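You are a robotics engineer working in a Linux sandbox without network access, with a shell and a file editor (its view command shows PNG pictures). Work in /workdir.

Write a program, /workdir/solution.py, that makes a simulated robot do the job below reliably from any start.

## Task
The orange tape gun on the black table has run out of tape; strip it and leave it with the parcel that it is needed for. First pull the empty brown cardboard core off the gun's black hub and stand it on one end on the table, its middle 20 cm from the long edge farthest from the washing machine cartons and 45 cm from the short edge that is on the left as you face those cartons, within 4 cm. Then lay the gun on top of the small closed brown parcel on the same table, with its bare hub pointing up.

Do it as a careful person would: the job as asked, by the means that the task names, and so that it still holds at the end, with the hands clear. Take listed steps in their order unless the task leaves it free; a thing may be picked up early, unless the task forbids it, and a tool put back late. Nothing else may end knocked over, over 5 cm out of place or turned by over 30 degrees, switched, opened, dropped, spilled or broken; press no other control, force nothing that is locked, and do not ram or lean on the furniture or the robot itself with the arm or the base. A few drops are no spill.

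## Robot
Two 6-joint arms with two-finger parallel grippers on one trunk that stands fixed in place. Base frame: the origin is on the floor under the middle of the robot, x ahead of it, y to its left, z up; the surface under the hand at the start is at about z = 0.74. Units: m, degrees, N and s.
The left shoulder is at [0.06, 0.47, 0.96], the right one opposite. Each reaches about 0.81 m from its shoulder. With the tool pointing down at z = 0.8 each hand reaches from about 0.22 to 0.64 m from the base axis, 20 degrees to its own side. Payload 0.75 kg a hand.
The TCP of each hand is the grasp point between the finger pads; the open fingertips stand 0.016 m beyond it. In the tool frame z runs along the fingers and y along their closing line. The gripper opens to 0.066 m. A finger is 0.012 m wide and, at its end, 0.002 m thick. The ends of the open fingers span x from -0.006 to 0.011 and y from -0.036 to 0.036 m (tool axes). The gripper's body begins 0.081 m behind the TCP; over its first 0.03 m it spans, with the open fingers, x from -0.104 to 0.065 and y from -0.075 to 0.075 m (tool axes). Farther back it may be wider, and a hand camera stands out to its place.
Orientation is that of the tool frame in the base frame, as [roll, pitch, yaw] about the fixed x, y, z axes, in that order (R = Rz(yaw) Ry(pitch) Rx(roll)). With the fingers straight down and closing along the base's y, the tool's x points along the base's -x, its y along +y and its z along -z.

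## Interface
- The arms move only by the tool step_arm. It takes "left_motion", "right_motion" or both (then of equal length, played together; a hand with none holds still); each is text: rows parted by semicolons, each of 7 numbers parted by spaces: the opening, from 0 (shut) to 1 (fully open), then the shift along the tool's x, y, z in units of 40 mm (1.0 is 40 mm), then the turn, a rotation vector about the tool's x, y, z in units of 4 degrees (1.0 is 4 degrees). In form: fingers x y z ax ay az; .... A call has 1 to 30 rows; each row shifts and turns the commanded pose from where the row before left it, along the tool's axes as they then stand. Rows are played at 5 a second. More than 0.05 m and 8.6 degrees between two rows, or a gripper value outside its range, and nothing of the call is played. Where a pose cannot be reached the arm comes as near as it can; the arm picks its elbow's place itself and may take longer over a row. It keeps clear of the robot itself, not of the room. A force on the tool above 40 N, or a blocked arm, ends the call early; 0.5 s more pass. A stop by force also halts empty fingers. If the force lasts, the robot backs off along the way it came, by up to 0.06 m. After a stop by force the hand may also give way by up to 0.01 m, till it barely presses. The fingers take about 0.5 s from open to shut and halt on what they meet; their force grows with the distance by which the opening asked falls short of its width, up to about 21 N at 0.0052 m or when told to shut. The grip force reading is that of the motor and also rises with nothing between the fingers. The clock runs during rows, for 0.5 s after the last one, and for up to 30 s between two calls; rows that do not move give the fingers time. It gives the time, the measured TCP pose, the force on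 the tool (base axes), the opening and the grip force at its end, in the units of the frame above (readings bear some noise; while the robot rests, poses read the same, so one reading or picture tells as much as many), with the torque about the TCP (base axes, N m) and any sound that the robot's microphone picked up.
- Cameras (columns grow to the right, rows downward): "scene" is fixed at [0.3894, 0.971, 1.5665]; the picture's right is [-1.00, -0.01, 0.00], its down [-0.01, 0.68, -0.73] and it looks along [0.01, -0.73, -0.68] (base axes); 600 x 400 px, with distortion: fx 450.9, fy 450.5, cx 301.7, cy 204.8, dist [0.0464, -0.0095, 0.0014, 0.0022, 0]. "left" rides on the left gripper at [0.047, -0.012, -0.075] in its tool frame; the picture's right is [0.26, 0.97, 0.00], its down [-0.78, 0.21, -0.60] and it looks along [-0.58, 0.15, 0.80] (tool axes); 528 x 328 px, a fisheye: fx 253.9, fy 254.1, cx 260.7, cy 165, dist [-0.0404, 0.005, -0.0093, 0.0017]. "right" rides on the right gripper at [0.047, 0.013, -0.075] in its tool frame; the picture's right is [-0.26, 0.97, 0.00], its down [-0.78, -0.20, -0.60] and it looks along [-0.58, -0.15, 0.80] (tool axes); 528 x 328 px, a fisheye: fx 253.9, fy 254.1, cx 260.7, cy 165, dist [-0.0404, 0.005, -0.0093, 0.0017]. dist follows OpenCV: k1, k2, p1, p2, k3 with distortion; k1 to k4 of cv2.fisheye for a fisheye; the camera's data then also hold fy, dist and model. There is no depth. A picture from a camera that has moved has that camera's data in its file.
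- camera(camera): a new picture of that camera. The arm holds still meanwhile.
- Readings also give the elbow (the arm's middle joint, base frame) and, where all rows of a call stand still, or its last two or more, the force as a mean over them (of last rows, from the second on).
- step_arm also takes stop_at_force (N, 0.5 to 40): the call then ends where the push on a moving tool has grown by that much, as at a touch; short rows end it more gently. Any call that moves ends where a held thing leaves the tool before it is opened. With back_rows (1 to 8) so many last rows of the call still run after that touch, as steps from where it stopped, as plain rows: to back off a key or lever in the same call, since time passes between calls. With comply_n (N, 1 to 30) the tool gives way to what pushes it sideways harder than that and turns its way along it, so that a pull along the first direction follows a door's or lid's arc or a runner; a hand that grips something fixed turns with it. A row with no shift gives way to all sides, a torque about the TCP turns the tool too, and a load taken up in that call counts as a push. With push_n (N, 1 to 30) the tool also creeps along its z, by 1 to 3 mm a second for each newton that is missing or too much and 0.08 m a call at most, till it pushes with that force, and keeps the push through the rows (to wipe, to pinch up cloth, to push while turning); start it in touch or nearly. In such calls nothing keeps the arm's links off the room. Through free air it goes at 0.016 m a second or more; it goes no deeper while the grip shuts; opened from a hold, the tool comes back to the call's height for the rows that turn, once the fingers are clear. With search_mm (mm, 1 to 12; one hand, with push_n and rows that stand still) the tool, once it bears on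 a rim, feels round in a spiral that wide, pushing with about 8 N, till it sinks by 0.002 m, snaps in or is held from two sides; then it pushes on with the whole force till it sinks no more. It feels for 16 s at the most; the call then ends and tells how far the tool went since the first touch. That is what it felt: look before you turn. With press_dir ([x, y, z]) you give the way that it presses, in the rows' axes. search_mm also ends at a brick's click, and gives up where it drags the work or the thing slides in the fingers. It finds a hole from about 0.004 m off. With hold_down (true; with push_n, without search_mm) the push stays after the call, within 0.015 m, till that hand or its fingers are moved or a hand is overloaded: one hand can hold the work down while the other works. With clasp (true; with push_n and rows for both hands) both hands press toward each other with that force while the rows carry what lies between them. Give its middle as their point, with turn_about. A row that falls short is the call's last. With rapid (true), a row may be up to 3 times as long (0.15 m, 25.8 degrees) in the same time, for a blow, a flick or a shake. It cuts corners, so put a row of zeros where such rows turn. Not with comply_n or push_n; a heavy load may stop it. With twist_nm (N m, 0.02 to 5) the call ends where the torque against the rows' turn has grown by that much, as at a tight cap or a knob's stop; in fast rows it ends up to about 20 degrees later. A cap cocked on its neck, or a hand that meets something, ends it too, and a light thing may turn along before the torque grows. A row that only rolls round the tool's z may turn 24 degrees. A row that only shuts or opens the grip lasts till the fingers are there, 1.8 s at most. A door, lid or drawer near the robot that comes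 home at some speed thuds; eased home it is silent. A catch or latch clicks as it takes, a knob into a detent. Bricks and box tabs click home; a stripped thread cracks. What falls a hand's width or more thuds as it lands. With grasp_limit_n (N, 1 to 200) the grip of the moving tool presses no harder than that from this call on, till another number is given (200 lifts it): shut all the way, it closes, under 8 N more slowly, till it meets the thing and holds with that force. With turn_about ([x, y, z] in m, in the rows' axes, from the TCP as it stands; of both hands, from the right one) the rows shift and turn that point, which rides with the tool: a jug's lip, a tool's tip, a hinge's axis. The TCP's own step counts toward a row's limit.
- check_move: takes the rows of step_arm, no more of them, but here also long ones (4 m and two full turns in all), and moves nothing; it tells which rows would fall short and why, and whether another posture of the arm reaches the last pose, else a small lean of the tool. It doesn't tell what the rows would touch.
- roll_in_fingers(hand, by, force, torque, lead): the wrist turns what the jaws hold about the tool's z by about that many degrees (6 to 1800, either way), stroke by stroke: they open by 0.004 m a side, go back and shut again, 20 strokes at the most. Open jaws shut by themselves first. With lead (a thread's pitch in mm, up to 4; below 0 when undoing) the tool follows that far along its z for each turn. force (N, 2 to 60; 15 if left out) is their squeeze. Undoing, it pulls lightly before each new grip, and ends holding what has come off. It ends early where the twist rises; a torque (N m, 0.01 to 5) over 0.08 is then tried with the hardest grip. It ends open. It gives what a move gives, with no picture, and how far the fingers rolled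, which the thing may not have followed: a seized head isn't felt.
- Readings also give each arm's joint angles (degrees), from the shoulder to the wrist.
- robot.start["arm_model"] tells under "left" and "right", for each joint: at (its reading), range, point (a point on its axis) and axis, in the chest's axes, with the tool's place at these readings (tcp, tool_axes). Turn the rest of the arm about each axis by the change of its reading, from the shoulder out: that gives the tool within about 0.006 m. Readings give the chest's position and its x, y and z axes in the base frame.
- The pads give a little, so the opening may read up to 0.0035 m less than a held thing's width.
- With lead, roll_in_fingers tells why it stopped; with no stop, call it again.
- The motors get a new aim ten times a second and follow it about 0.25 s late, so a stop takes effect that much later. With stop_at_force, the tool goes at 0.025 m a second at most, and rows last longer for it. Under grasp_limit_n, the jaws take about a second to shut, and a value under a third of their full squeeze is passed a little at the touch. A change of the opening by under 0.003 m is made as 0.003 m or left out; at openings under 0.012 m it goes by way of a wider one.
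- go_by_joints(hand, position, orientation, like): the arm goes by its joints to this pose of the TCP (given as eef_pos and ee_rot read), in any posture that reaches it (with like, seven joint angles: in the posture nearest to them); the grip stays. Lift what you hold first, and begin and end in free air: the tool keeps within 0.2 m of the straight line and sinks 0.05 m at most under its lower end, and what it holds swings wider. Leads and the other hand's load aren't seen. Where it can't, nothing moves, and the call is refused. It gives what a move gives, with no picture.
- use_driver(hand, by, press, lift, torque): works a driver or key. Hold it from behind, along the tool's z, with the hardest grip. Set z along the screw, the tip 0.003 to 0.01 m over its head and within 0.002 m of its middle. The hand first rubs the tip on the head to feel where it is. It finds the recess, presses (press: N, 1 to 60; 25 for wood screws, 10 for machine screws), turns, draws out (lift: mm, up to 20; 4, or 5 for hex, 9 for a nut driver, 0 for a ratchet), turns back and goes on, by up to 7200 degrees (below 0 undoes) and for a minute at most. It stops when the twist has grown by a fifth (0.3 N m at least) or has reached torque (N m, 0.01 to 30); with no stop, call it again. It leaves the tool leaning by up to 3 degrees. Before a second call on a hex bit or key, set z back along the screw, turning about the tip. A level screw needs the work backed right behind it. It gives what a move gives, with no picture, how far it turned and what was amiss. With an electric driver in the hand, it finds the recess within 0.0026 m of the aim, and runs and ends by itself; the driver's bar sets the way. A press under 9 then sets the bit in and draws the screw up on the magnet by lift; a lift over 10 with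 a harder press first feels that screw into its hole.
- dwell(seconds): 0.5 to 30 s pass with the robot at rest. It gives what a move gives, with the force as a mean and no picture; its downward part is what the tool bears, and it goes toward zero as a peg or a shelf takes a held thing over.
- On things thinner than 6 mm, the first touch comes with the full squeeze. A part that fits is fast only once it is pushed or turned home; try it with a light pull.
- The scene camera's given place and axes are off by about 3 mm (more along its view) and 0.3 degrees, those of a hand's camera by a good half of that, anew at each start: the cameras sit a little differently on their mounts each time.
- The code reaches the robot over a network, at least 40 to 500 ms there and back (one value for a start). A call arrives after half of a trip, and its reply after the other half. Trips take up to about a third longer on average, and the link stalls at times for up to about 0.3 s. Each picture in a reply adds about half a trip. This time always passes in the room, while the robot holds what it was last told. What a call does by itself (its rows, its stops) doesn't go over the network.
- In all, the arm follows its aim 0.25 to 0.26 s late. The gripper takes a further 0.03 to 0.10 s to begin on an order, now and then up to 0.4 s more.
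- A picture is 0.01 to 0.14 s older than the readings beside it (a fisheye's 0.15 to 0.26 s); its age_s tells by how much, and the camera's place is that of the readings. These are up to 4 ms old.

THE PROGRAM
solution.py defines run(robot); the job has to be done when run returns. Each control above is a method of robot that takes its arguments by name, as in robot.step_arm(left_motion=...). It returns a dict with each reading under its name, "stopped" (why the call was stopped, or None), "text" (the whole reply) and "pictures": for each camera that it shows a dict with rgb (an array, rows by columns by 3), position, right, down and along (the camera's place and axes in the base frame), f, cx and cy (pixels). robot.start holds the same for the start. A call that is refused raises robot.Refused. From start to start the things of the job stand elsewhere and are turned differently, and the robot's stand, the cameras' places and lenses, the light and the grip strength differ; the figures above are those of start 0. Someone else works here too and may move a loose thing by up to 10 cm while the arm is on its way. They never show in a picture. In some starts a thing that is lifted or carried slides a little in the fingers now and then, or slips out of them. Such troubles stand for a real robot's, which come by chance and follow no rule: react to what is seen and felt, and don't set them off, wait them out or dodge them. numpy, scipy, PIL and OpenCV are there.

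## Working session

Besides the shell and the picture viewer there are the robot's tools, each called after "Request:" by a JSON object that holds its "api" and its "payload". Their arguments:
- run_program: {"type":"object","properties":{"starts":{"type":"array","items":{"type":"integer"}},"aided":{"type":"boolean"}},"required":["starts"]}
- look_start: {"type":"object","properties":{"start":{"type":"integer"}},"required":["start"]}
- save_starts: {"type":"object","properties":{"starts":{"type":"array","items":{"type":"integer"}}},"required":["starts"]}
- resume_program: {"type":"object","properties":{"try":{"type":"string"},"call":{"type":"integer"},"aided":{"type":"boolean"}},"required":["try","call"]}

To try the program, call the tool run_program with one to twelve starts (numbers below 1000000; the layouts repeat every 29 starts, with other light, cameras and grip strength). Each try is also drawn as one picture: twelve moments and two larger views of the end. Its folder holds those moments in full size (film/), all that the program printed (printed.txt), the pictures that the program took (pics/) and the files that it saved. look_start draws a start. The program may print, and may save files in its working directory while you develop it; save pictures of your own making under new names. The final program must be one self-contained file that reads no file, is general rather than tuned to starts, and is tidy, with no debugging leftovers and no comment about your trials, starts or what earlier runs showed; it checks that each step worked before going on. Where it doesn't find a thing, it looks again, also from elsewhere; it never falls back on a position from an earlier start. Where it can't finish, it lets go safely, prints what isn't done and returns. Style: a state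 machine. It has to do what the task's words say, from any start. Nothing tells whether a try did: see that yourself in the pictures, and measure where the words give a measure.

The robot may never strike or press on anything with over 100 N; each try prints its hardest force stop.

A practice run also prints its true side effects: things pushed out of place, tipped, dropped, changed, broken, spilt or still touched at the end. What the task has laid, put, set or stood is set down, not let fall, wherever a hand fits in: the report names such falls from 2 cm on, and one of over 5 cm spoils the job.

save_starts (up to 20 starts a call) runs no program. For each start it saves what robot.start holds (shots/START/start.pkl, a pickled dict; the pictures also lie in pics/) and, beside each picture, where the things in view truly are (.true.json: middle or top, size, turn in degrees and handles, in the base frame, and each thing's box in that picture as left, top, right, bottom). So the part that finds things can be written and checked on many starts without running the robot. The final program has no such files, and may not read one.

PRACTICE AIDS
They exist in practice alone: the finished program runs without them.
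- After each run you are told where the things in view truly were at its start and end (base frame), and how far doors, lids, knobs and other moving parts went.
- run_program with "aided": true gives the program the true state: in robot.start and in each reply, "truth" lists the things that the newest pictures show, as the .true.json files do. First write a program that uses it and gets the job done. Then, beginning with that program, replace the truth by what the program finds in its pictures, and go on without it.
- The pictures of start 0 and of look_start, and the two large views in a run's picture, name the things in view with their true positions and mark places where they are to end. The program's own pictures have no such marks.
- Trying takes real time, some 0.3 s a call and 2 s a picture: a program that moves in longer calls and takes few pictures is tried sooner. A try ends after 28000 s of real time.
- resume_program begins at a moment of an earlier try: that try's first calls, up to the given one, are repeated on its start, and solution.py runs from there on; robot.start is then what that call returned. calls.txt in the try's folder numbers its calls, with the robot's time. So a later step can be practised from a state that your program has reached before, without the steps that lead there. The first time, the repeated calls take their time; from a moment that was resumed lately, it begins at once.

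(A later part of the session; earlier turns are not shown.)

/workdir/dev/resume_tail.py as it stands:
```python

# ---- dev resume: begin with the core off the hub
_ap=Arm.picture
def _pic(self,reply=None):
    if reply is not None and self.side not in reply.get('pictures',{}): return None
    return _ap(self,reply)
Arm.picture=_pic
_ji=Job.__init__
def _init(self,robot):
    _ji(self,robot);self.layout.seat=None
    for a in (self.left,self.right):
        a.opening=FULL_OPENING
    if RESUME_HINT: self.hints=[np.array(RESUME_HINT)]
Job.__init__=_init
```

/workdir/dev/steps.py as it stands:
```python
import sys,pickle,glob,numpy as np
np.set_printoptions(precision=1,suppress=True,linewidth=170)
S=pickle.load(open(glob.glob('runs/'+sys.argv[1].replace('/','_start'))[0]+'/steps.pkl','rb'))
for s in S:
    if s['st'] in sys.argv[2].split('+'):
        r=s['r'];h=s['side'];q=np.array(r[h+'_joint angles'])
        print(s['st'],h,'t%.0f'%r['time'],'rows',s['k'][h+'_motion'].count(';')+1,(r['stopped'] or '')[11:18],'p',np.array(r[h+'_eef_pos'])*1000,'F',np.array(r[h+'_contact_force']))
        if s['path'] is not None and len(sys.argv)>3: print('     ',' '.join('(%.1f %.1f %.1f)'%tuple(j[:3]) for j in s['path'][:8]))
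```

Request:
{"api": "run_program", "payload": {"starts": [22,23,13,11,18,6], "aided": true}}

```text
start 22: the program ran to its end; ended at 209 s after 96 calls; force stops 0; side effects: none; picture: runs/029_start22/film.png
truly, at the start (base frame, m): empty tape core middle [0.397, -0.227, 0.783], turned 60.0 degrees; packing table top [0.505, -0.1, 0.74], turned -90.0 degrees; orange tape gun middle [0.487, -0.266, 0.782], turned -90.0 degrees; parcel middle [0.601, 0.078, 0.8], turned -54.0 degrees; orange gun brake knob middle [0.397, -0.228, 0.823], turned to 0.0 degrees (shut 0.0, open 180.0); orange gun hub middle [0.397, -0.229, 0.777], turned to -0.0 degrees (shut 0.0, open 360.0); orange gun wiper middle [0.396, -0.346, 0.782], turned to 0.0 degrees (shut -20.0, open 50.0); orange gun roller middle [0.461, -0.326, 0.782], turned to -0.0 degrees (shut 0.0, open 360.0); orange gun tape guide middle [0.488, -0.308, 0.786], turned to -0.2 degrees (shut 0.0, open 38.0)
truly, at the end (base frame, m): empty tape core middle [0.303, 0.043, 0.776], turned 104.0 degrees; packing table top [0.505, -0.1, 0.74], turned -90.0 degrees; orange tape gun middle [0.613, 0.099, 0.902], turned -24.0 degrees; parcel middle [0.601, 0.078, 0.8], turned -54.0 degrees; orange gun hub spring middle [0.519, 0.06, 0.898], slid to -0.0 (shut 0.0, open 0.004); orange gun brake knob middle [0.542, 0.032, 0.942], turned to 0.0 degrees (shut 0.0, open 180.0); orange gun hub middle [0.542, 0.032, 0.897], turned to 3.6 degrees (shut 0.0, open 360.0); clear tape roll middle [0.418, -0.462, 0.776], turned -165.0 degrees
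truly, parts that move: orange gun brake knob turns from 0 (shut) to 180 (open) degrees: 0 at the start, 0 to 0 on the way, 0 at the end; orange gun hub turns from 0 (shut) to 360 (open) degrees: -0 at the start, -0.5 to 4.9 on the way, 3.6 at the end; orange gun wiper turns from -20 (shut) to 50 (open) degrees: 0 at the start, 0 to 0 on the way, 0 at the end; orange gun roller turns from 0 (shut) to 360 (open) degrees: -0 at the start, -0.1 to -0 on the way, -0.1 at the end; orange gun tape guide turns from 0 (shut) to 38 (open) degrees: -0.2 at the start, -0.2 to -0.2 on the way, -0.2 at the end; orange gun hub spring slides from 0 (shut) to 4 (open) mm: 1.6 at the start, -0 to 2.4 on the way, -0 at the end
Done: the core stands on its place and the gun lies on the parcel.

start 23: the program ran to its end; ended at 243 s after 97 calls; force stops 0; side effects: none; picture: runs/029_start23/film.png
truly, at the start (base frame, m): empty tape core middle [0.397, -0.227, 0.783], turned 60.0 degrees; packing table top [0.505, -0.1, 0.74], turned -90.0 degrees; orange tape gun middle [0.487, -0.266, 0.782], turned -90.0 degrees; parcel middle [0.604, 0.011, 0.8], turned 167.0 degrees; orange gun brake knob middle [0.397, -0.228, 0.823], turned to 0.0 degrees (shut 0.0, open 180.0); orange gun wiper middle [0.396, -0.346, 0.782], turned to 0.0 degrees (shut -20.0, open 50.0); orange gun roller middle [0.461, -0.326, 0.782], turned to -0.0 degrees (shut 0.0, open 360.0); orange gun tape guide middle [0.488, -0.308, 0.786], turned to -0.2 degrees (shut 0.0, open 38.0); orange gun hub middle [0.397, -0.229, 0.777], turned to -0.0 degrees (shut 0.0, open 360.0); clear tape roll middle [0.418, -0.462, 0.776], turned -165.0 degrees
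truly, at the end (base frame, m): empty tape core middle [0.296, 0.046, 0.776], turned 20.0 degrees; packing table top [0.505, -0.1, 0.74], turned -90.0 degrees; orange tape gun middle [0.598, 0.048, 0.902], turned -32.0 degrees; parcel middle [0.604, 0.011, 0.8], turned 167.0 degrees; orange gun hub spring middle [0.502, 0.023, 0.898], slid to -0.0 (shut 0.0, open 0.004); orange gun brake knob middle [0.519, -0.008, 0.942], turned to 0.0 degrees (shut 0.0, open 180.0); orange gun hub middle [0.519, -0.009, 0.897], turned to -0.6 degrees (shut 0.0, open 360.0); clear tape roll middle [0.418, -0.462, 0.776], turned -165.0 degrees; orange gun wiper middle [0.618, -0.072, 0.902], turned to 0.0 degrees (shut -20.0, open 50.0)
truly, parts that move: orange gun brake knob turns from 0 (shut) to 180 (open) degrees: 0 at the start, 0 to 0 on the way, 0 at the end; orange gun wiper turns from -20 (shut) to 50 (open) degrees: 0 at the start, 0 to 0 on the way, 0 at the end; orange gun roller turns from 0 (shut) to 360 (open) degrees: -0 at the start, -0.2 to -0 on the way, -0.2 at the end; orange gun tape guide turns from 0 (shut) to 38 (open) degrees: -0.2 at the start, -0.2 to -0.2 on the way, -0.2 at the end; orange gun hub turns from 0 (shut) to 360 (open) degrees: -0 at the start, -4.9 to 0.1 on the way, -0.6 at the end; orange gun hub spring slides from 0 (shut) to 4 (open) mm: 1.5 at the start, -0 to 3.6 on the way, -0 at the end; first clear tape length turns from 0 (shut) to 140 (open) degrees: -0 at the start, -0 to -0 on the way, -0 at the end
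Done: the core stands on its place and the gun lies on the parcel.

start 13: the program ran to its end; ended at 263 s after 114 calls; force stops 0; side effects: none; picture: runs/029_start13/film.png
truly, at the start (base frame, m): empty tape core middle [0.547, -0.127, 0.783], turned 60.0 degrees; packing table top [0.655, 0.0, 0.74], turned -90.0 degrees; orange tape gun middle [0.637, -0.166, 0.782], turned -90.0 degrees; parcel middle [0.675, 0.108, 0.8], turned 177.0 degrees; orange gun brake knob middle [0.547, -0.128, 0.823], turned to 0.0 degrees (shut 0.0, open 180.0); orange gun hub middle [0.547, -0.129, 0.777], turned to -0.0 degrees (shut 0.0, open 360.0); orange gun wiper middle [0.546, -0.247, 0.782], turned to 0.0 degrees (shut -20.0, open 50.0); orange gun roller middle [0.611, -0.226, 0.782], turned to -0.0 degrees (shut 0.0, open 360.0); orange gun tape guide middle [0.638, -0.208, 0.786], turned to -0.2 degrees (shut 0.0, open 38.0); clear tape roll middle [0.568, -0.362, 0.776], turned -165.0 degrees
truly, at the end (base frame, m): empty tape core middle [0.445, 0.151, 0.776], turned 88.0 degrees; packing table top [0.655, 0.0, 0.74], turned -90.0 degrees; orange tape gun middle [0.67, 0.141, 0.902], turned -3.0 degrees; parcel middle [0.675, 0.108, 0.8], turned 177.0 degrees; orange gun hub spring middle [0.592, 0.059, 0.898], slid to -0.0 (shut 0.0, open 0.004)
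truly, parts that move: orange gun brake knob turns from 0 (shut) to 180 (open) degrees: 0 at the start, 0 to 0 on the way, 0 at the end; orange gun hub turns from 0 (shut) to 360 (open) degrees: -0 at the start, -2.5 to 22.5 on the way, 22.4 at the end; orange gun wiper turns from -20 (shut) to 50 (open) degrees: 0 at the start, 0 to 0 on the way, -0 at the end; orange gun roller turns from 0 (shut) to 360 (open) degrees: -0 at the start, -0.2 to -0 on the way, -0.2 at the end; orange gun tape guide turns from 0 (shut) to 38 (open) degrees: -0.2 at the start, -0.2 to -0.2 on the way, -0.2 at the end; orange gun hub spring slides from 0 (shut) to 4 (open) mm: 1.6 at the start, -0 to 1.6 on the way, -0 at the end; first clear tape length turns from 0 (shut) to 140 (open) degrees: -0 at the start, -0 to -0 on the way, -0 at the end
Done: the core stands on its place and the gun lies on the parcel.

start 11: the program ran to its end; ended at 367 s after 159 calls; force stops 13, the hardest at 40 N; side effects: none; picture: runs/029_start11/film.png
truly, at the start (base frame, m): empty tape core middle [0.397, -0.277, 0.783], turned 60.0 degrees; packing table top [0.505, -0.15, 0.74], turned -90.0 degrees; orange tape gun middle [0.487, -0.316, 0.782], turned -90.0 degrees; parcel middle [0.541, 0.135, 0.8], turned 111.0 degrees; orange gun brake knob middle [0.397, -0.278, 0.823], turned to 0.0 degrees (shut 0.0, open 180.0); orange gun hub middle [0.397, -0.279, 0.777], turned to -0.0 degrees (shut 0.0, open 360.0); orange gun wiper middle [0.396, -0.396, 0.782], turned to 0.0 degrees (shut -20.0, open 50.0); orange gun roller middle [0.461, -0.376, 0.782], turned to -0.0 degrees (shut 0.0, open 360.0); orange gun tape guide middle [0.488, -0.358, 0.786],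 turned to -0.2 degrees (shut 0.0, open 38.0)
truly, at the end (base frame, m): empty tape core middle [0.295, 0.003, 0.776], turned 58.0 degrees; packing table top [0.505, -0.15, 0.74], turned -90.0 degrees; orange tape gun middle [0.554, 0.146, 0.902], turned -26.0 degrees; parcel middle [0.541, 0.135, 0.8], turned 111.0 degrees; orange gun hub spring middle [0.46, 0.111, 0.898], slid to -0.0 (shut 0.0, open 0.004); orange gun brake knob middle [0.48, 0.082, 0.942], turned to 0.0 degrees (shut 0.0, open 180.0); orange gun hub middle [0.481, 0.081, 0.897], turned to -0.1 degrees (shut 0.0, open 360.0); orange gun tape guide middle [0.592, 0.129, 0.905], turned to -0.2 degrees (shut 0.0, open 38.0); orange gun roller middle [0.596, 0.097, 0.902], turned to -0.0 degrees (shut 0.0, open 360.0); clear tape roll middle [0.418, -0.512, 0.776], turned -165.0 degrees; orange gun wiper middle [0.586, 0.029, 0.902], turned to -0.0 degrees (shut -20.0, open 50.0); clear tape end middle [0.473, -0.494, 0.776], turned to 0.0 degrees (shut 0.0, open 140.0)
truly, parts that move: orange gun brake knob turns from 0 (shut) to 180 (open) degrees: 0 at the start, 0 to 0 on the way, 0 at the end; orange gun hub turns from 0 (shut) to 360 (open) degrees: -0 at the start, -0.2 to 2.7 on the way, -0.1 at the end; orange gun wiper turns from -20 (shut) to 50 (open) degrees: 0 at the start, -0.1 to 0 on the way, -0 at the end; orange gun roller turns from 0 (shut) to 360 (open) degrees: -0 at the start, -0 to 0.2 on the way, -0 at the end; orange gun tape guide turns from 0 (shut) to 38 (open) degrees: -0.2 at the start, -0.2 to -0.2 on the way, -0.2 at the end; orange gun hub spring slides from 0 (shut) to 4 (open) mm: 1.6 at the start, -0 to 3.4 on the way, -0 at the end; clear tape end turns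 from 0 (shut) to 140 (open) degrees: 0 at the start, 0 to 0 on the way, 0 at the end
Setback in lay_gun: stopped in row 8 (left hand): the force on the tool passed its limit at 40 N (the readings are from after the stop); the commanded pose is now the measured one
Setback in lay_gun: stopped in row 14 (left hand): the force on the tool passed its limit at 40 N (the readings are from after the stop); the commanded pose is now the measured one
Setback in lay_gun: stopped in row 6 (left hand): the force on the tool passed its limit at 40 N (the readings are from after the stop); the commanded pose is now the measured one
Setback in lay_gun: stopped in row 6 (left hand): the force on the tool passed its limit at 40 N (the readings are from after the stop); the commanded pose is now the measured one
Setback in lay_gun: stopped in row 10 (left hand): the force on the tool passed its limit at 40 N (the readings are from after the stop); the commanded pose is now the measured one
Setback in lay_gun: stopped in row 5 (left hand): the force on the tool passed its limit at 40 N (the readings are from after the stop); the commanded pose is now the measured one
Setback in lay_gun: stopped in row 25 (left hand): the force on the tool passed its limit at 40 N (the readings are from after the stop); the commanded pose is now the measured one
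Setback in lay_gun: stopped in row 3 (left hand): the force on the tool passed its limit at 40 N (the readings are from after the stop); the commanded pose is now the measured one
Setback in lay_gun: stopped in row 7 (left hand): the force on the tool passed its limit at 40 N (the readings are from after the stop); the commanded pose is now the measured one
Setback in lay_gun: stopped in row 11 (left hand): the force on the tool passed its limit at 40 N (the readings are from after the stop); the commanded pose is now the measured one
Setback in lay_gun: stopped in row 3 (left hand): the force on the tool passed its limit at 40 N (the readings are from after the stop); the commanded pose is now the measured one
Setback in lay_gun: stopped in row 5 (left hand): the force on the tool passed its limit at 40 N (the readings are from after the stop); the commanded pose is now the measured one
Setback in lay_gun: stopped in row 4 (left hand): the force on the tool passed its limit at 40 N (the readings are from after the stop); the commanded pose is now the measured one
Done: the core stands on its place and the gun lies on the parcel.

start 18: the program ran to its end; ended at 229 s after 93 calls; force stops 0; side effects: none; picture: runs/029_start18/film.png
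truly, at the start (base frame, m): empty tape core middle [0.447, -0.227, 0.783], turned 60.0 degrees; packing table top [0.555, -0.1, 0.74], turned -90.0 degrees; orange tape gun middle [0.537, -0.266, 0.782], turned -90.0 degrees; parcel middle [0.627, 0.033, 0.8], turned -113.0 degrees; orange gun brake knob middle [0.447, -0.228, 0.823], turned to 0.0 degrees (shut 0.0, open 180.0); orange gun hub middle [0.447, -0.229, 0.777], turned to -0.0 degrees (shut 0.0, open 360.0); orange gun wiper middle [0.446, -0.346, 0.782], turned to 0.0 degrees (shut -20.0, open 50.0); orange gun roller middle [0.511, -0.326, 0.782], turned to -0.0 degrees (shut 0.0, open 360.0); orange gun tape guide middle [0.538, -0.308, 0.786], turned to -0.2 degrees (shut 0.0, open 38.0); clear tape roll middle [0.468, -0.462, 0.776], turned -165.0 degrees
truly, at the end (base frame, m): empty tape core middle [0.362, 0.036, 0.776], turned 44.0 degrees; packing table top [0.555, -0.1, 0.74], turned -90.0 degrees; orange tape gun middle [0.625, 0.065, 0.902], turned -25.0 degrees; parcel middle [0.627, 0.033, 0.8], turned -113.0 degrees; orange gun hub spring middle [0.532, 0.029, 0.898], slid to -0.0 (shut 0.0, open 0.004); orange gun brake knob middle [0.552, 0.0, 0.942], turned to 0.0 degrees (shut 0.0, open 180.0); orange gun hub middle [0.553, 0.0, 0.897], turned to 1.0 degrees (shut 0.0, open 360.0); clear tape roll middle [0.468, -0.462, 0.776], turned -165.0 degrees
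truly, parts that move: orange gun brake knob turns from 0 (shut) to 180 (open) degrees: 0 at the start, 0 to 0 on the way, 0 at the end; orange gun hub turns from 0 (shut) to 360 (open) degrees: -0 at the start, -0.4 to 2.5 on the way, 1 at the end; orange gun wiper turns from -20 (shut) to 50 (open) degrees: 0 at the start, 0 to 0 on the way, -0 at the end; orange gun roller turns from 0 (shut) to 360 (open) degrees: -0 at the start, -0.1 to -0 on the way, -0.1 at the end; orange gun tape guide turns from 0 (shut) to 38 (open) degrees: -0.2 at the start, -0.2 to -0.2 on the way, -0.2 at the end; orange gun hub spring slides from 0 (shut) to 4 (open) mm: -0 at the start, -0 to -0 on the way, -0 at the end
Done: the core stands on its place and the gun lies on the parcel.

start 6: the program ran to its end; ended at 219 s after 94 calls; force stops 0; side effects: none; picture: runs/029_start6/film.png
truly, at the start (base frame, m): empty tape core middle [0.397, -0.227, 0.783], turned 60.0 degrees; packing table top [0.505, -0.1, 0.74], turned -90.0 degrees; orange tape gun middle [0.487, -0.266, 0.782], turned -90.0 degrees; parcel middle [0.602, 0.019, 0.8], turned -12.0 degrees; orange gun brake knob middle [0.397, -0.228, 0.823], turned to 0.0 degrees (shut 0.0, open 180.0); orange gun hub middle [0.397, -0.229, 0.777], turned to -0.0 degrees (shut 0.0, open 360.0); orange gun wiper middle [0.396, -0.346, 0.782], turned to 0.0 degrees (shut -20.0, open 50.0); orange gun roller middle [0.461, -0.326, 0.782], turned to -0.0 degrees (shut 0.0, open 360.0); orange gun tape guide middle [0.488, -0.308, 0.786], turned to -0.2 degrees (shut 0.0, open 38.0); clear tape roll middle [0.418, -0.462, 0.776], turned -165.0 degrees
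truly, at the end (base frame, m): empty tape core middle [0.293, 0.052, 0.776], turned 16.0 degrees; packing table top [0.505, -0.1, 0.74], turned -90.0 degrees; orange tape gun middle [0.604, 0.047, 0.902], turned -32.0 degrees; parcel middle [0.602, 0.019, 0.8], turned -12.0 degrees; orange gun hub spring middle [0.508, 0.022, 0.898], slid to -0.0 (shut 0.0, open 0.004); orange gun brake knob middle [0.525, -0.01, 0.942], turned to 0.0 degrees (shut 0.0, open 180.0); orange gun hub middle [0.525, -0.01, 0.897], turned to -0.5 degrees (shut 0.0, open 360.0); clear tape roll middle [0.418, -0.462, 0.776], turned -165.0 degrees
truly, parts that move: orange gun brake knob turns from 0 (shut) to 180 (open) degrees: 0 at the start, 0 to 0 on the way, 0 at the end; orange gun hub turns from 0 (shut) to 360 (open) degrees: -0 at the start, -0.5 to 3.9 on the way, -0.5 at the end; orange gun wiper turns from -20 (shut) to 50 (open) degrees: 0 at the start, 0 to 0 on the way, -0 at the end; orange gun roller turns from 0 (shut) to 360 (open) degrees: -0 at the start, -0.1 to -0 on the way, -0.1 at the end; orange gun tape guide turns from 0 (shut) to 38 (open) degrees: -0.2 at the start, -0.2 to -0.2 on the way, -0.2 at the end; first clear tape length turns from 0 (shut) to 140 (open) degrees: -0 at the start, -0 to -0 on the way, -0 at the end; orange gun hub spring slides from 0 (shut) to 4 (open) mm: -0 at the start, -0 to -0 on the way, -0 at the end
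Done: the core stands on its place and the gun lies on the parcel.
```

```bash
cd /workdir; ls; wc -l src/*; cat dev/build.sh; python3 dev/steps.py 029/11 lift_gun+lay_gun v | cut -c1-220 | head -70
```

```text
dev
pics
runs
shots
solution.py
src
start0
  116 src/a_head.py
  208 src/b_shapes.py
  270 src/c_vision.py
  236 src/d_arm.py
  262 src/e_plan.py
  582 src/f_job.py
 1674 total
#!/bin/sh
cd /workdir
if [ "$1" = final ]; then cat src/[a-z]_*.py > solution.py; else cat src/[a-z]_*.py dev/tail.py > solution.py; fi
if [ "$1" = resume ]; then cat dev/resume_tail.py >> solution.py; echo "RESUME_HINT=${2:-None}" >> solution.py; fi
python3 -c "import solution" && echo built
lift_gun left t276 rows 24  p [316.7 -65.6 873.5] F [-8.6 18.3  2.1]
      (-57.9 -12.8 110.6) (-58.3 -8.7 107.5) (-58.7 -4.6 104.4) (-59.1 -0.5 101.4) (-59.6 3.6 98.3) (-60.0 7.8 95.3) (-60.4 11.9 92.2) (-60.8 16.0 89.1)
lift_gun left t282 rows 4  p [324.5 -89.1 848.5] F [-10.2  21.2   0.6]
      (-63.2 37.2 74.2) (-63.4 38.8 72.6) (-63.6 40.4 71.0) (-63.8 42.1 69.2) (-64.0 43.8 67.4)
lift_gun left t284 rows 2  p [323.2 -94.8 835.3] F [-9.  21.2  3. ]
      (-63.8 43.7 67.4) (-64.0 44.7 66.7) (-64.2 45.8 66.0)
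lift_gun left t285 rows 5  p [ 325.1 -104.4  816.2] F [-10.4  21.9   3.7]
      (-64.2 45.8 65.9) (-64.2 46.6 65.3) (-64.2 47.3 64.7) (-64.2 48.0 64.1) (-64.2 48.8 63.5) (-64.3 49.5 62.8)
lift_gun left t286 rows 2  p [ 326.1 -105.2  816.8] F [-11.7  24.9   2.2]
lift_gun left t288 rows 6  p [322.4 -99.  817.9] F [  0.7   2.2 -14.4]
      (-64.3 49.5 62.9) (-64.3 48.8 62.7) (-64.3 48.2 62.4) (-64.3 47.6 62.1)
lay_gun left t291 rows 10 row 8 ( p [ 322.8 -100.8  859.4] F [ 3.5 -8.4  0.8]
      (-64.4 49.2 62.5) (-64.4 48.0 59.7) (-64.4 46.8 57.0) (-64.4 45.6 54.2) (-64.4 44.4 51.5) (-64.4 43.2 48.7)
lay_gun left t294 rows 27 row 14  p [344.3 -87.1 955.2] F [  6.6 -12.7   2.8]
      (-64.4 49.0 53.5) (-64.4 48.6 49.0) (-64.4 48.1 44.4) (-64.4 47.7 39.8) (-64.4 47.3 35.3) (-61.9 45.4 35.1) (-61.9 45.4 35.1) (-61.9 45.6 38.4)
lay_gun left t296 rows 30 row 6 ( p [349.2 -79.5 951.6] F [-6.8 14.  -5. ]
      (-62.3 48.4 35.7) (-60.4 45.1 35.6) (-60.4 45.1 35.6) (-60.4 45.2 41.7) (-60.4 45.2 41.7) (-58.6 41.9 41.5) (-58.6 41.9 41.5) (-58.6 42.0 47.6)
lay_gun left t298 rows 30 row 6 ( p [353.9 -69.3 937.3] F [-10.3  19.9  -6.8]
      (-61.8 48.5 36.0) (-59.9 45.2 35.8) (-59.9 45.2 35.8) (-59.9 45.4 41.8) (-59.9 45.4 41.8) (-58.1 42.1 41.7) (-58.1 42.1 41.7) (-58.1 42.2 47.7)
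lay_gun left t301 rows 30 row 10  p [378.3 -51.6 940.2] F [-11.   19.1  -7.1]
      (-61.1 48.3 38.6) (-58.4 46.1 38.4) (-58.4 46.1 38.4) (-58.4 46.2 42.0) (-58.4 46.2 42.0) (-55.8 43.9 41.8) (-55.8 43.9 41.8) (-55.8 44.1 45.4)
lay_gun left t303 rows 30 row 5 ( p [386.2 -40.8 929. ] F [-5.1  7.8 -4.1]
      (-58.4 48.1 38.4) (-55.8 45.6 38.3) (-55.8 45.6 38.3) (-55.8 45.7 42.2) (-55.8 45.7 42.2) (-53.2 43.2 42.1) (-53.2 43.2 42.1) (-53.2 43.4 46.0)
lay_gun left t309 rows 30 row 25  p [406.5 -17.8 986.5] F [-12.6  17.3 -10.3]
      (-57.3 47.8 40.8) (-57.3 47.7 34.5) (-57.3 47.7 34.5) (-57.3 48.9 34.7) (-57.3 48.9 34.7) (-57.3 48.8 28.4) (-57.3 48.8 28.4) (-57.3 50.0 28.5)
lay_gun left t311 rows 30 row 3 ( p [408.5 -13.8 971.9] F [-10.8  16.5  -8.3]
      (-54.8 46.3 32.8) (-52.3 43.7 32.6) (-52.3 43.7 32.6) (-52.3 43.8 37.8) (-52.3 43.8 37.8) (-49.8 41.3 37.6) (-49.8 41.3 37.6) (-49.8 41.4 42.7)
lay_gun left t313 rows 30 row 7 ( p [419.5  -1.4 980.5] F [-7.6 10.3 -5.1]
      (-54.5 46.4 35.1) (-52.0 43.4 34.9) (-52.0 43.4 34.9) (-52.0 43.5 40.6) (-52.0 43.5 40.6) (-49.6 40.4 40.5) (-49.6 40.4 40.5) (-49.6 40.6 46.2)
lay_gun left t316 rows 30 row 11  p [438.6  18.4 992.5] F [-0.9  1.4 -1.8]
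      (-53.0 45.2 35.7) (-50.4 42.5 35.6) (-50.4 42.5 35.6) (-50.4 42.6 41.0) (-50.4 42.6 41.0) (-47.8 39.8 40.8) (-47.8 39.8 40.8) (-47.8 40.0 46.2)
lay_gun left t317 rows 30 row 3 ( p [440.1  24.6 978.6] F [-10.5  13.4  -7.2]
      (-50.5 43.4 37.0) (-47.9 40.5 36.8) (-47.9 40.5 36.8) (-47.9 40.6 42.9) (-47.9 40.6 42.9) (-45.2 37.7 42.7) (-45.2 37.7 42.7) (-45.2 37.9 48.8)
lay_gun left t319 rows 30 row 5 ( p [443.8  32.7 971.6] F [-6.9  9.6 -4. ]
      (-50.1 43.3 39.5) (-47.5 40.4 39.4) (-47.5 40.4 39.4) (-47.5 40.6 45.0) (-47.5 40.6 45.0) (-44.9 37.7 44.9) (-44.9 37.7 44.9) (-44.9 37.8 50.5)
lay_gun left t321 rows 30 row 4 ( p [445.8  39.  961.6] F [ 4.1 -4.1  1.8]
      (-49.4 42.9 41.6) (-46.7 39.2 41.4) (-46.7 39.2 41.4) (-46.7 39.4 48.2) (-46.7 39.4 48.2) (-43.9 35.8 48.0) (-43.9 35.8 48.0) (-43.9 35.9 54.7)
lay_gun left t328 rows 30  p [483.8  72.  966.9] F [ 9.6 -8.8  3.1]
      (-48.9 42.4 44.3) (-48.9 42.2 41.8) (-48.9 42.2 41.8) (-48.9 42.7 41.9) (-48.9 42.7 41.9) (-46.5 39.9 41.8) (-46.5 39.9 41.8) (-46.5 40.0 47.1)
lay_gun left t331 rows 13  p [499.7  92.  967.4] F [ 6.8 -8.3  3. ]
lay_gun left t337 rows 30  p [536.6 151.9 962.7] F [ 23.6 -18.1  -3.1]
      (-42.0 35.1 57.3) (-39.4 32.0 57.1) (-39.4 32.0 57.1) (-39.4 32.1 62.4) (-39.4 32.1 62.4) (-37.0 29.4 62.2) (-37.0 29.4 62.2) (-37.0 29.5 67.5)
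lay_gun left t338 rows 3  p [538.5 158.5 968.5] F [ 22.9 -18.1  -2.9]
lay_gun left t342 rows 6  p [538.5 157.3 950.4] F [ 4.1 -0.8  2.9]
      (-34.5 27.2 72.5) (-34.5 27.3 73.2) (-34.6 27.5 73.8) (-34.6 27.6 74.5) (-34.6 27.8 75.1) (-34.6 28.0 75.7) (-34.7 28.2 76.3)
lay_gun left t342 rows 2  p [537.8 158.3 946.2] F [-19.8  12.4  -7.8]
      (-34.8 27.5 75.9) (-34.7 27.7 75.8) (-34.7 27.9 75.7)
lay_gun left t343 rows 2  p [538.8 160.2 941.5] F [ 2.2 -2.8  3.9]
      (-34.6 27.9 75.7) (-34.7 28.0 75.9) (-34.7 28.1 76.2)
lay_gun left t344 rows 2  p [540.3 159.6 938.5] F [ 3.1 -2.5  6.9]
      (-34.6 28.1 76.4) (-34.6 28.3 76.8) (-34.6 28.5 77.3)
lay_gun left t345 rows 2  p [542.4 158.5 936.7] F [ 9.2 -7.8 15.8]
      (-34.6 28.3 76.8) (-34.6 28.5 77.2) (-34.6 28.7 77.7)
```

```bash
cd /workdir; cat src/a_head* src/d_arm*
```

```text
"""Strip the empty core off a tape gun, stand it on the table and lay the gun on the parcel.

Lengths are in metres and angles in degrees; the drawings of the things are in millimetres.
"""
import contextlib
import itertools
import math
from collections import namedtuple

import cv2
import numpy as np
from scipy.spatial.transform import Rotation

MM = 0.001
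UP = np.array([0.0, 0.0, 1.0])
TABLE_Z = 0.74
TABLE_SIZE = (0.81, 1.20)
PARCEL_SIZE = (0.26, 0.20, 0.12)
CORE_INSIDE, CORE_RADIUS, CORE_OUTSIDE = 0.0377, 0.040, 0.0423
CORE_HEIGHT, CORE_SEAT = 0.072, 0.007
GOAL_FROM_NEAR_EDGE, GOAL_FROM_LEFT_EDGE = 0.20, 0.45


# ---------------------------------------------------------------- geometry

def turn(vector):
    """The rotation matrix of a rotation vector."""
    return Rotation.from_rotvec(vector, degrees=True).as_matrix()


def turn_vector(matrix):
    return Rotation.from_matrix(matrix).as_rotvec(degrees=True)


def unit(vector):
    return vector / np.linalg.norm(vector, axis=-1, keepdims=True)


def angle_of(y, x):
    return math.degrees(math.atan2(y, x))


def least_turn(start, end):
    """The least turn that takes one direction into another."""
    axis = np.cross(start, end)
    sine = np.linalg.norm(axis)
    return turn(axis / (sine + 1e-12) * angle_of(sine, start @ end))


def ramp(value, low, high):
    return np.clip((value - low) / (high - low), 0, 1)


class Pose:
    """A position p with axes R (as columns)."""

    def __init__(self, p, R=None):
        self.p = np.array(p, float)
        self.R = np.eye(3) if R is None else np.array(R, float)

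    @staticmethod
    def level(x, y, z, yaw=0.0):
        return Pose([x, y, z], turn([0, 0, yaw]))

    def __mul__(self, other):
        return Pose(self.apply(other.p), self.R @ other.R)

    def apply(self, points):
        return np.asarray(points) @ self.R.T + self.p

    def carry(self, balls):
        """Applies the pose to rows that begin with a point."""
        balls = np.array(balls, float)
        balls[:, :3] = self.apply(balls[:, :3])
        return balls

    def inverse(self):
        return Pose(-self.p @ self.R, self.R.T)

    def shifted(self, shift):
        return Pose(self.p + shift, self.R)

    def raised(self, height):
        return self.shifted(UP * height)

    def backed(self, length):
        """Moved back along its own z axis."""
        return self.shifted(-length * self.R[:, 2])

    def turned(self, matrix, about):
        return Pose(about + matrix @ (self.p - about), matrix @ self.R)

    def toward(self, other, share):
        whole_turn = turn_vector(other.R @ self.R.T)
        return Pose(self.p + share * (other.p - self.p), turn(share * whole_turn) @ self.R)

    def distance(self, other):
        return np.linalg.norm(other.p - self.p)

    def angle(self, other):
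        return np.linalg.norm(turn_vector(other.R @ self.R.T))

    @property
    def yaw(self):
        return np.degrees(np.arctan2(self.R[1, 0] - self.R[0, 1], self.R[0, 0] + self.R[1, 1]))

    @property
    def tilt(self):
        return np.degrees(np.arccos(np.clip(self.R[2, 2], -1, 1)))

    @property
    def righting(self):
        """The least turn that sets the z axis upright."""
        return least_turn(self.R[:, 2], UP)


# ---------------------------------------------------------------- the arms

UPPER_ARM, FOREARM, HAND, ELBOW_BEND = 0.3059, 0.300, 0.1998, 11.31
FULL_OPENING = 0.066
FINGERTIP = np.array([0.0045, 0.0, 0.016])
# The joint angles to keep within. They leave out the stretched elbow and the straight wrist.
JOINT_RANGE = np.array([[-150, -90, 33, -130, 8, -160], [150, 67, 170, 130, 121, 160]])
JOINT_MARGIN = np.array([8, 4, 9, 12, 6, 15])
# A joint comes to rest short of its command by its lag, counted from a sagging middle.
REST_MIDDLE = np.array([0.0, 1.16, 0.42, 0.0, 0.0, 0.0])
LAG = np.array([0.18, 1.06, 0.50, 0.22, 0.27, 0.23])
# In a row, the elbow turns by this at most, and a laden shoulder lifts by this; more would stop the arm.
ELBOW_PACE, LADEN_PACE = 2.5, 0.7
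# Where the left hand looks over the table; at the first of them it is out of the way.
LOOKOUTS = [(0.22, 0.22), (0.24, 0.02), (0.34, 0.10), (0.44, 0.28), (0.30, 0.42)]

# Balls (x, y, z, radius) that fill the hand; for a finger, y counts outward from its pad.
FINGER_BALLS = np.array([(4, 3, 9, 6), (2, 8, -5, 11), (11, 13, -25, 14), (-11, 13, -25, 14),
                         (0, 20, -52, 22)]) * MM
BODY_BALLS = np.array([(0, -48, -85, 28), (0, 0, -85, 30), (0, 48, -85, 28), (48, 0, -88, 22),
                       (-45, 0, -112, 20), (-80, 0, -108, 30), (0, 0, -130, 35), (0, 0, -165, 35),
                       (0, 0, -200, 38)]) * MM


def hand_balls(tool, opening):
    finger = FINGER_BALLS + [0, opening / 2, 0, 0]
    return tool.carry(np.vstack([finger, finger * [1, -1, 1, 1], BODY_BALLS]))


def fingertips_at(point, down, closing):
    """The tool pose that has the fingertips at point, with the given z and y axes."""
    axes = np.column_stack([np.cross(closing, down), closing, down])
    return Pose(point - axes @ FINGERTIP, axes)


def link_axes(heading, pitch):
    """A turn about z, then one about the turned y."""
    (ch, sh), (cp, sp) = ((math.cos(a), math.sin(a)) for a in map(math.radians, (heading, pitch)))
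    return np.array([[ch * cp, -sh, ch * sp], [sh * cp, ch, sh * sp], [-sp, 0, cp]])


def joint_strain(joints):
    """Near 0 for an easy posture, and 1 or more for one that is out of reach."""
    slack = np.minimum(joints - JOINT_RANGE[0], JOINT_RANGE[1] - joints)
    return np.exp(-slack / JOINT_MARGIN).sum()


def binds(joints, step):
    """Whether the friction of shoulder and elbow adds up to nearly the force that stops a move."""
    return step[1] * step[2] < 0 and joints[2] < (70 if step[2] > 0 else 50)


class Setback(Exception):
    """A step has not gone as planned."""


class Arm:
    """One arm: its kinematics, and moves that make up for the play in its joints."""

    def __init__(self, robot, side, readings):
        self.robot, self.side, self.readings = robot, side, readings
        outward = 1 if side == "left" else -1
        self.shoulder = np.array([0.06, 0.47 * outward, 0.96])
        self.lookouts = [Pose([x, y * outward, 1.02], np.diag([-1, 1, -1])) for x, y in LOOKOUTS]
        self.parked = self.lookouts[0]
        self.lean = np.eye(3)  # turns the tool's axes as read into its axes as seen
        self.heading = np.zeros(6)  # the way that each joint has last moved
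        self.opening = FULL_OPENING
        self.mount_votes = -np.sum((MOUNT_ERRORS / 0.025) ** 2, axis=1)
        self.picture(robot.start)

    @property
    def tool(self):
        axes = Rotation.from_euler("xyz", self.readings[self.side + "_ee_rot"], degrees=True)
        return Pose(self.readings[self.side + "_eef_pos"], self.lean @ axes.as_matrix())

    @property
    def width(self):
        return self.readings[self.side + "_width"]

    @property
    def laden(self):
        """Whether the fingers are shut on more than the core's thin wall."""
        return self.opening == 0 and self.width > 0.008

    def picture(self, reply=None):
        """A picture of the hand's camera, whose place is set right by where it shows the fingers."""
        picture = Picture((reply or self.robot.camera(camera=self.side))["pictures"][self.side])
        tool = self.tool
        picture.camera = picture.camera.turned(self.lean, tool.p)
        if self.width > 0.9 * FULL_OPENING:
            self.mount_votes += picture.finger_contrast(tool, self.width)
        picture.camera = picture.camera.shifted(-tool.R @ MOUNT_ERRORS[self.mount_votes.argmax()])
        picture.mask_fingers(tool, self.width)
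        return picture

    def joints(self, tool):
        """The joint angles for a tool pose, with the elbow up and the wrist bent down."""
        axes = self.lean.T @ tool.R
        x, y, z = tool.p - HAND * axes[:, 2] - self.shoulder
        span = math.hypot(x, y, z)
        heading, slope = angle_of(y, x), angle_of(math.hypot(x, y), z)
        upper, lower = (math.degrees(math.acos(min((a * a + span * span - b * b) / (2 * a * span), 1)))
                        for a, b in ((UPPER_ARM, FOREARM), (FOREARM, UPPER_ARM)))
        wrist = link_axes(heading, slope + lower).T @ axes
        return np.array([heading, slope - upper - ELBOW_BEND, upper + lower + ELBOW_BEND,
                         angle_of(wrist[1, 2], wrist[0, 2]),
                         angle_of(math.hypot(wrist[0, 2], wrist[1, 2]), wrist[2, 2]),
                         angle_of(wrist[2, 1], -wrist[2, 0])])

    def links(self, joints):
        """The elbow, the wrist and the tool's pose at the given joint angles."""
        forearm = link_axes(joints[0], joints[1] + joints[2])
        elbow = self.shoulder + UPPER_ARM * link_axes(joints[0], joints[1] + ELBOW_BEND)[:, 2]
        wrist = elbow + FOREARM * forearm[:, 2]
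        axes = forearm @ link_axes(joints[3], joints[4]) @ link_axes(joints[5], 0)
        return elbow, wrist, Pose(wrist + HAND * axes[:, 2], self.lean @ axes)

    def strain(self, tool):
        return joint_strain(self.joints(tool))

    def balls(self, joints=None):
        """Balls that fill the hand and the forearm."""
        elbow, wrist, tool = self.links(self.joints(self.tool) if joints is None else joints)
        forearm = np.c_[np.linspace(elbow, wrist, 6)[:-1], np.full(5, 0.04)]
        return np.vstack([hand_balls(tool, self.width), forearm])

    def play(self, rows, **options):
        for first in range(0, len(rows), 30):
            text = ";".join(" ".join(f"{value:.4f}" for value in [self.opening / FULL_OPENING, *row])
                            for row in rows[first:first + 30])
            self.readings.update(self.robot.step_arm(**{self.side + "_motion": text}, **options))
            if self.readings["stopped"]:
                self.heading = np.sign(REST_MIDDLE)
                raise Setback(self.readings["stopped"])

    def stairs(self, path):
        """Where shoulder and elbow would bind, has both lift the hand and then both lower it."""
        eased = [self.joints(self.tool)]
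        for joints in path:
            if binds(joints, joints - eased[-1]):
                lifted = np.r_[joints[0], np.minimum(eased[-1], joints)[1:3] - 0.15, joints[3:]]
                _, wrist, tool = self.links(joints)
                eased += [self.joints(tool.shifted(self.links(lifted)[1] - wrist))] * 2 + [joints]
            eased.append(joints)
        return eased[1:]

    def follow(self, path):
        """Moves through joint angles, leading each joint by what it lags in its direction."""
        anchor = self.joints(self.tool)
        aim = anchor - REST_MIDDLE + self.heading * LAG
        command, rows = self.links(aim)[2], []
        for joints in path:
            step = np.where(np.abs(joints - anchor) > 0.08, joints - anchor, 0)
            anchor = anchor + step
            self.heading = np.where(step, np.sign(step), self.heading)
            if binds(joints, self.heading) and step[1:3].any():
                self.heading[1:3] = np.sign(step[1:3])
            lift, aim = aim[1], joints - REST_MIDDLE + self.heading * LAG
            lift -= aim[1]
            start, end = command, self.links(aim)[2]
            count = 1 + int(max(start.distance(end) / 0.045, start.angle(end) / 8, abs(step[2]) / ELBOW_PACE,
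                                lift / LADEN_PACE * self.laden))
            for share in np.arange(1, count + 1) / count:
                target = start.toward(end, share)
                axes = self.lean.T @ command.R
                rows.append(np.r_[(target.p - command.p) @ axes / 0.04,
                                  turn_vector(command.R.T @ target.R) / 4])
                command = target
        self.play(rows)

    def line(self, *targets, pace=0.02):
        """Joint angles that take the tool on straight lines through the targets, pace at a time."""
        path, start = [], self.tool
        for end in targets:
            count = max(2, int(max(start.distance(end) / pace, start.angle(end) / 5)) + 1)
            path += [self.joints(start.toward(end, share)) for share in np.arange(1, count + 1) / count]
            start = end
        return path

    def arc(self, *targets):
        """Joint angles that take the tool through the targets with all joints turning evenly."""
        path, tool = [], self.tool
        for target in targets:
            start, end = self.joints(tool), self.joints(target)
            count = int(max(tool.distance(target) / 0.03, np.abs(end - start).max() / 7)) + 1
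            path += list(np.linspace(start, end, count + 1)[1:])
            tool = target
        return path

    def move(self, *targets, pace=0.02):
        self.follow(self.stairs(self.line(*targets, pace=pace)))

    def settle(self, target, within=0.002):
        """Moves through free air to the target and makes up for what is left."""
        for _ in range(3):
            self.move(target, pace=0.012)
            if self.tool.distance(target) < within:
                return

    def lower(self, target, up=UP):
        """Comes down to the target, or to what is in the way, without pressing hard."""
        self.move(target, pace=0.005)
        for _ in range(3):
            height = (self.tool.p - target.p) @ up
            step = min(height, 0.004)
            if step < 0.001:
                return
            self.move(target.shifted((height - step) * up))
            if height - (self.tool.p - target.p) @ up < 0.3 * step:
                return

    def sink(self):
        """Goes straight down till something bears what the hand holds."""
        for _ in range(30):
            height = self.tool.p[2]
            self.move(self.tool.raised(-0.008))
            if height - self.tool.p[2] < 0.003:
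                return

    def put_down(self, target):
        """Lowers what the hand holds to just over where it should touch, and on till it does."""
        self.lower(target.raised(0.005))
        if self.tool.p[2] < target.p[2] + 0.008:
            self.sink()

    def set_opening(self, opening):
        self.opening = opening
        self.play([np.zeros(6)] * 2)

    def press_down(self, force):
        """Presses straight down, and keeps the push till this hand moves again."""
        down = (-UP @ self.tool.R).tolist()
        self.play([np.zeros(6)] * 15, push_n=force, press_dir=down, hold_down=True)
```

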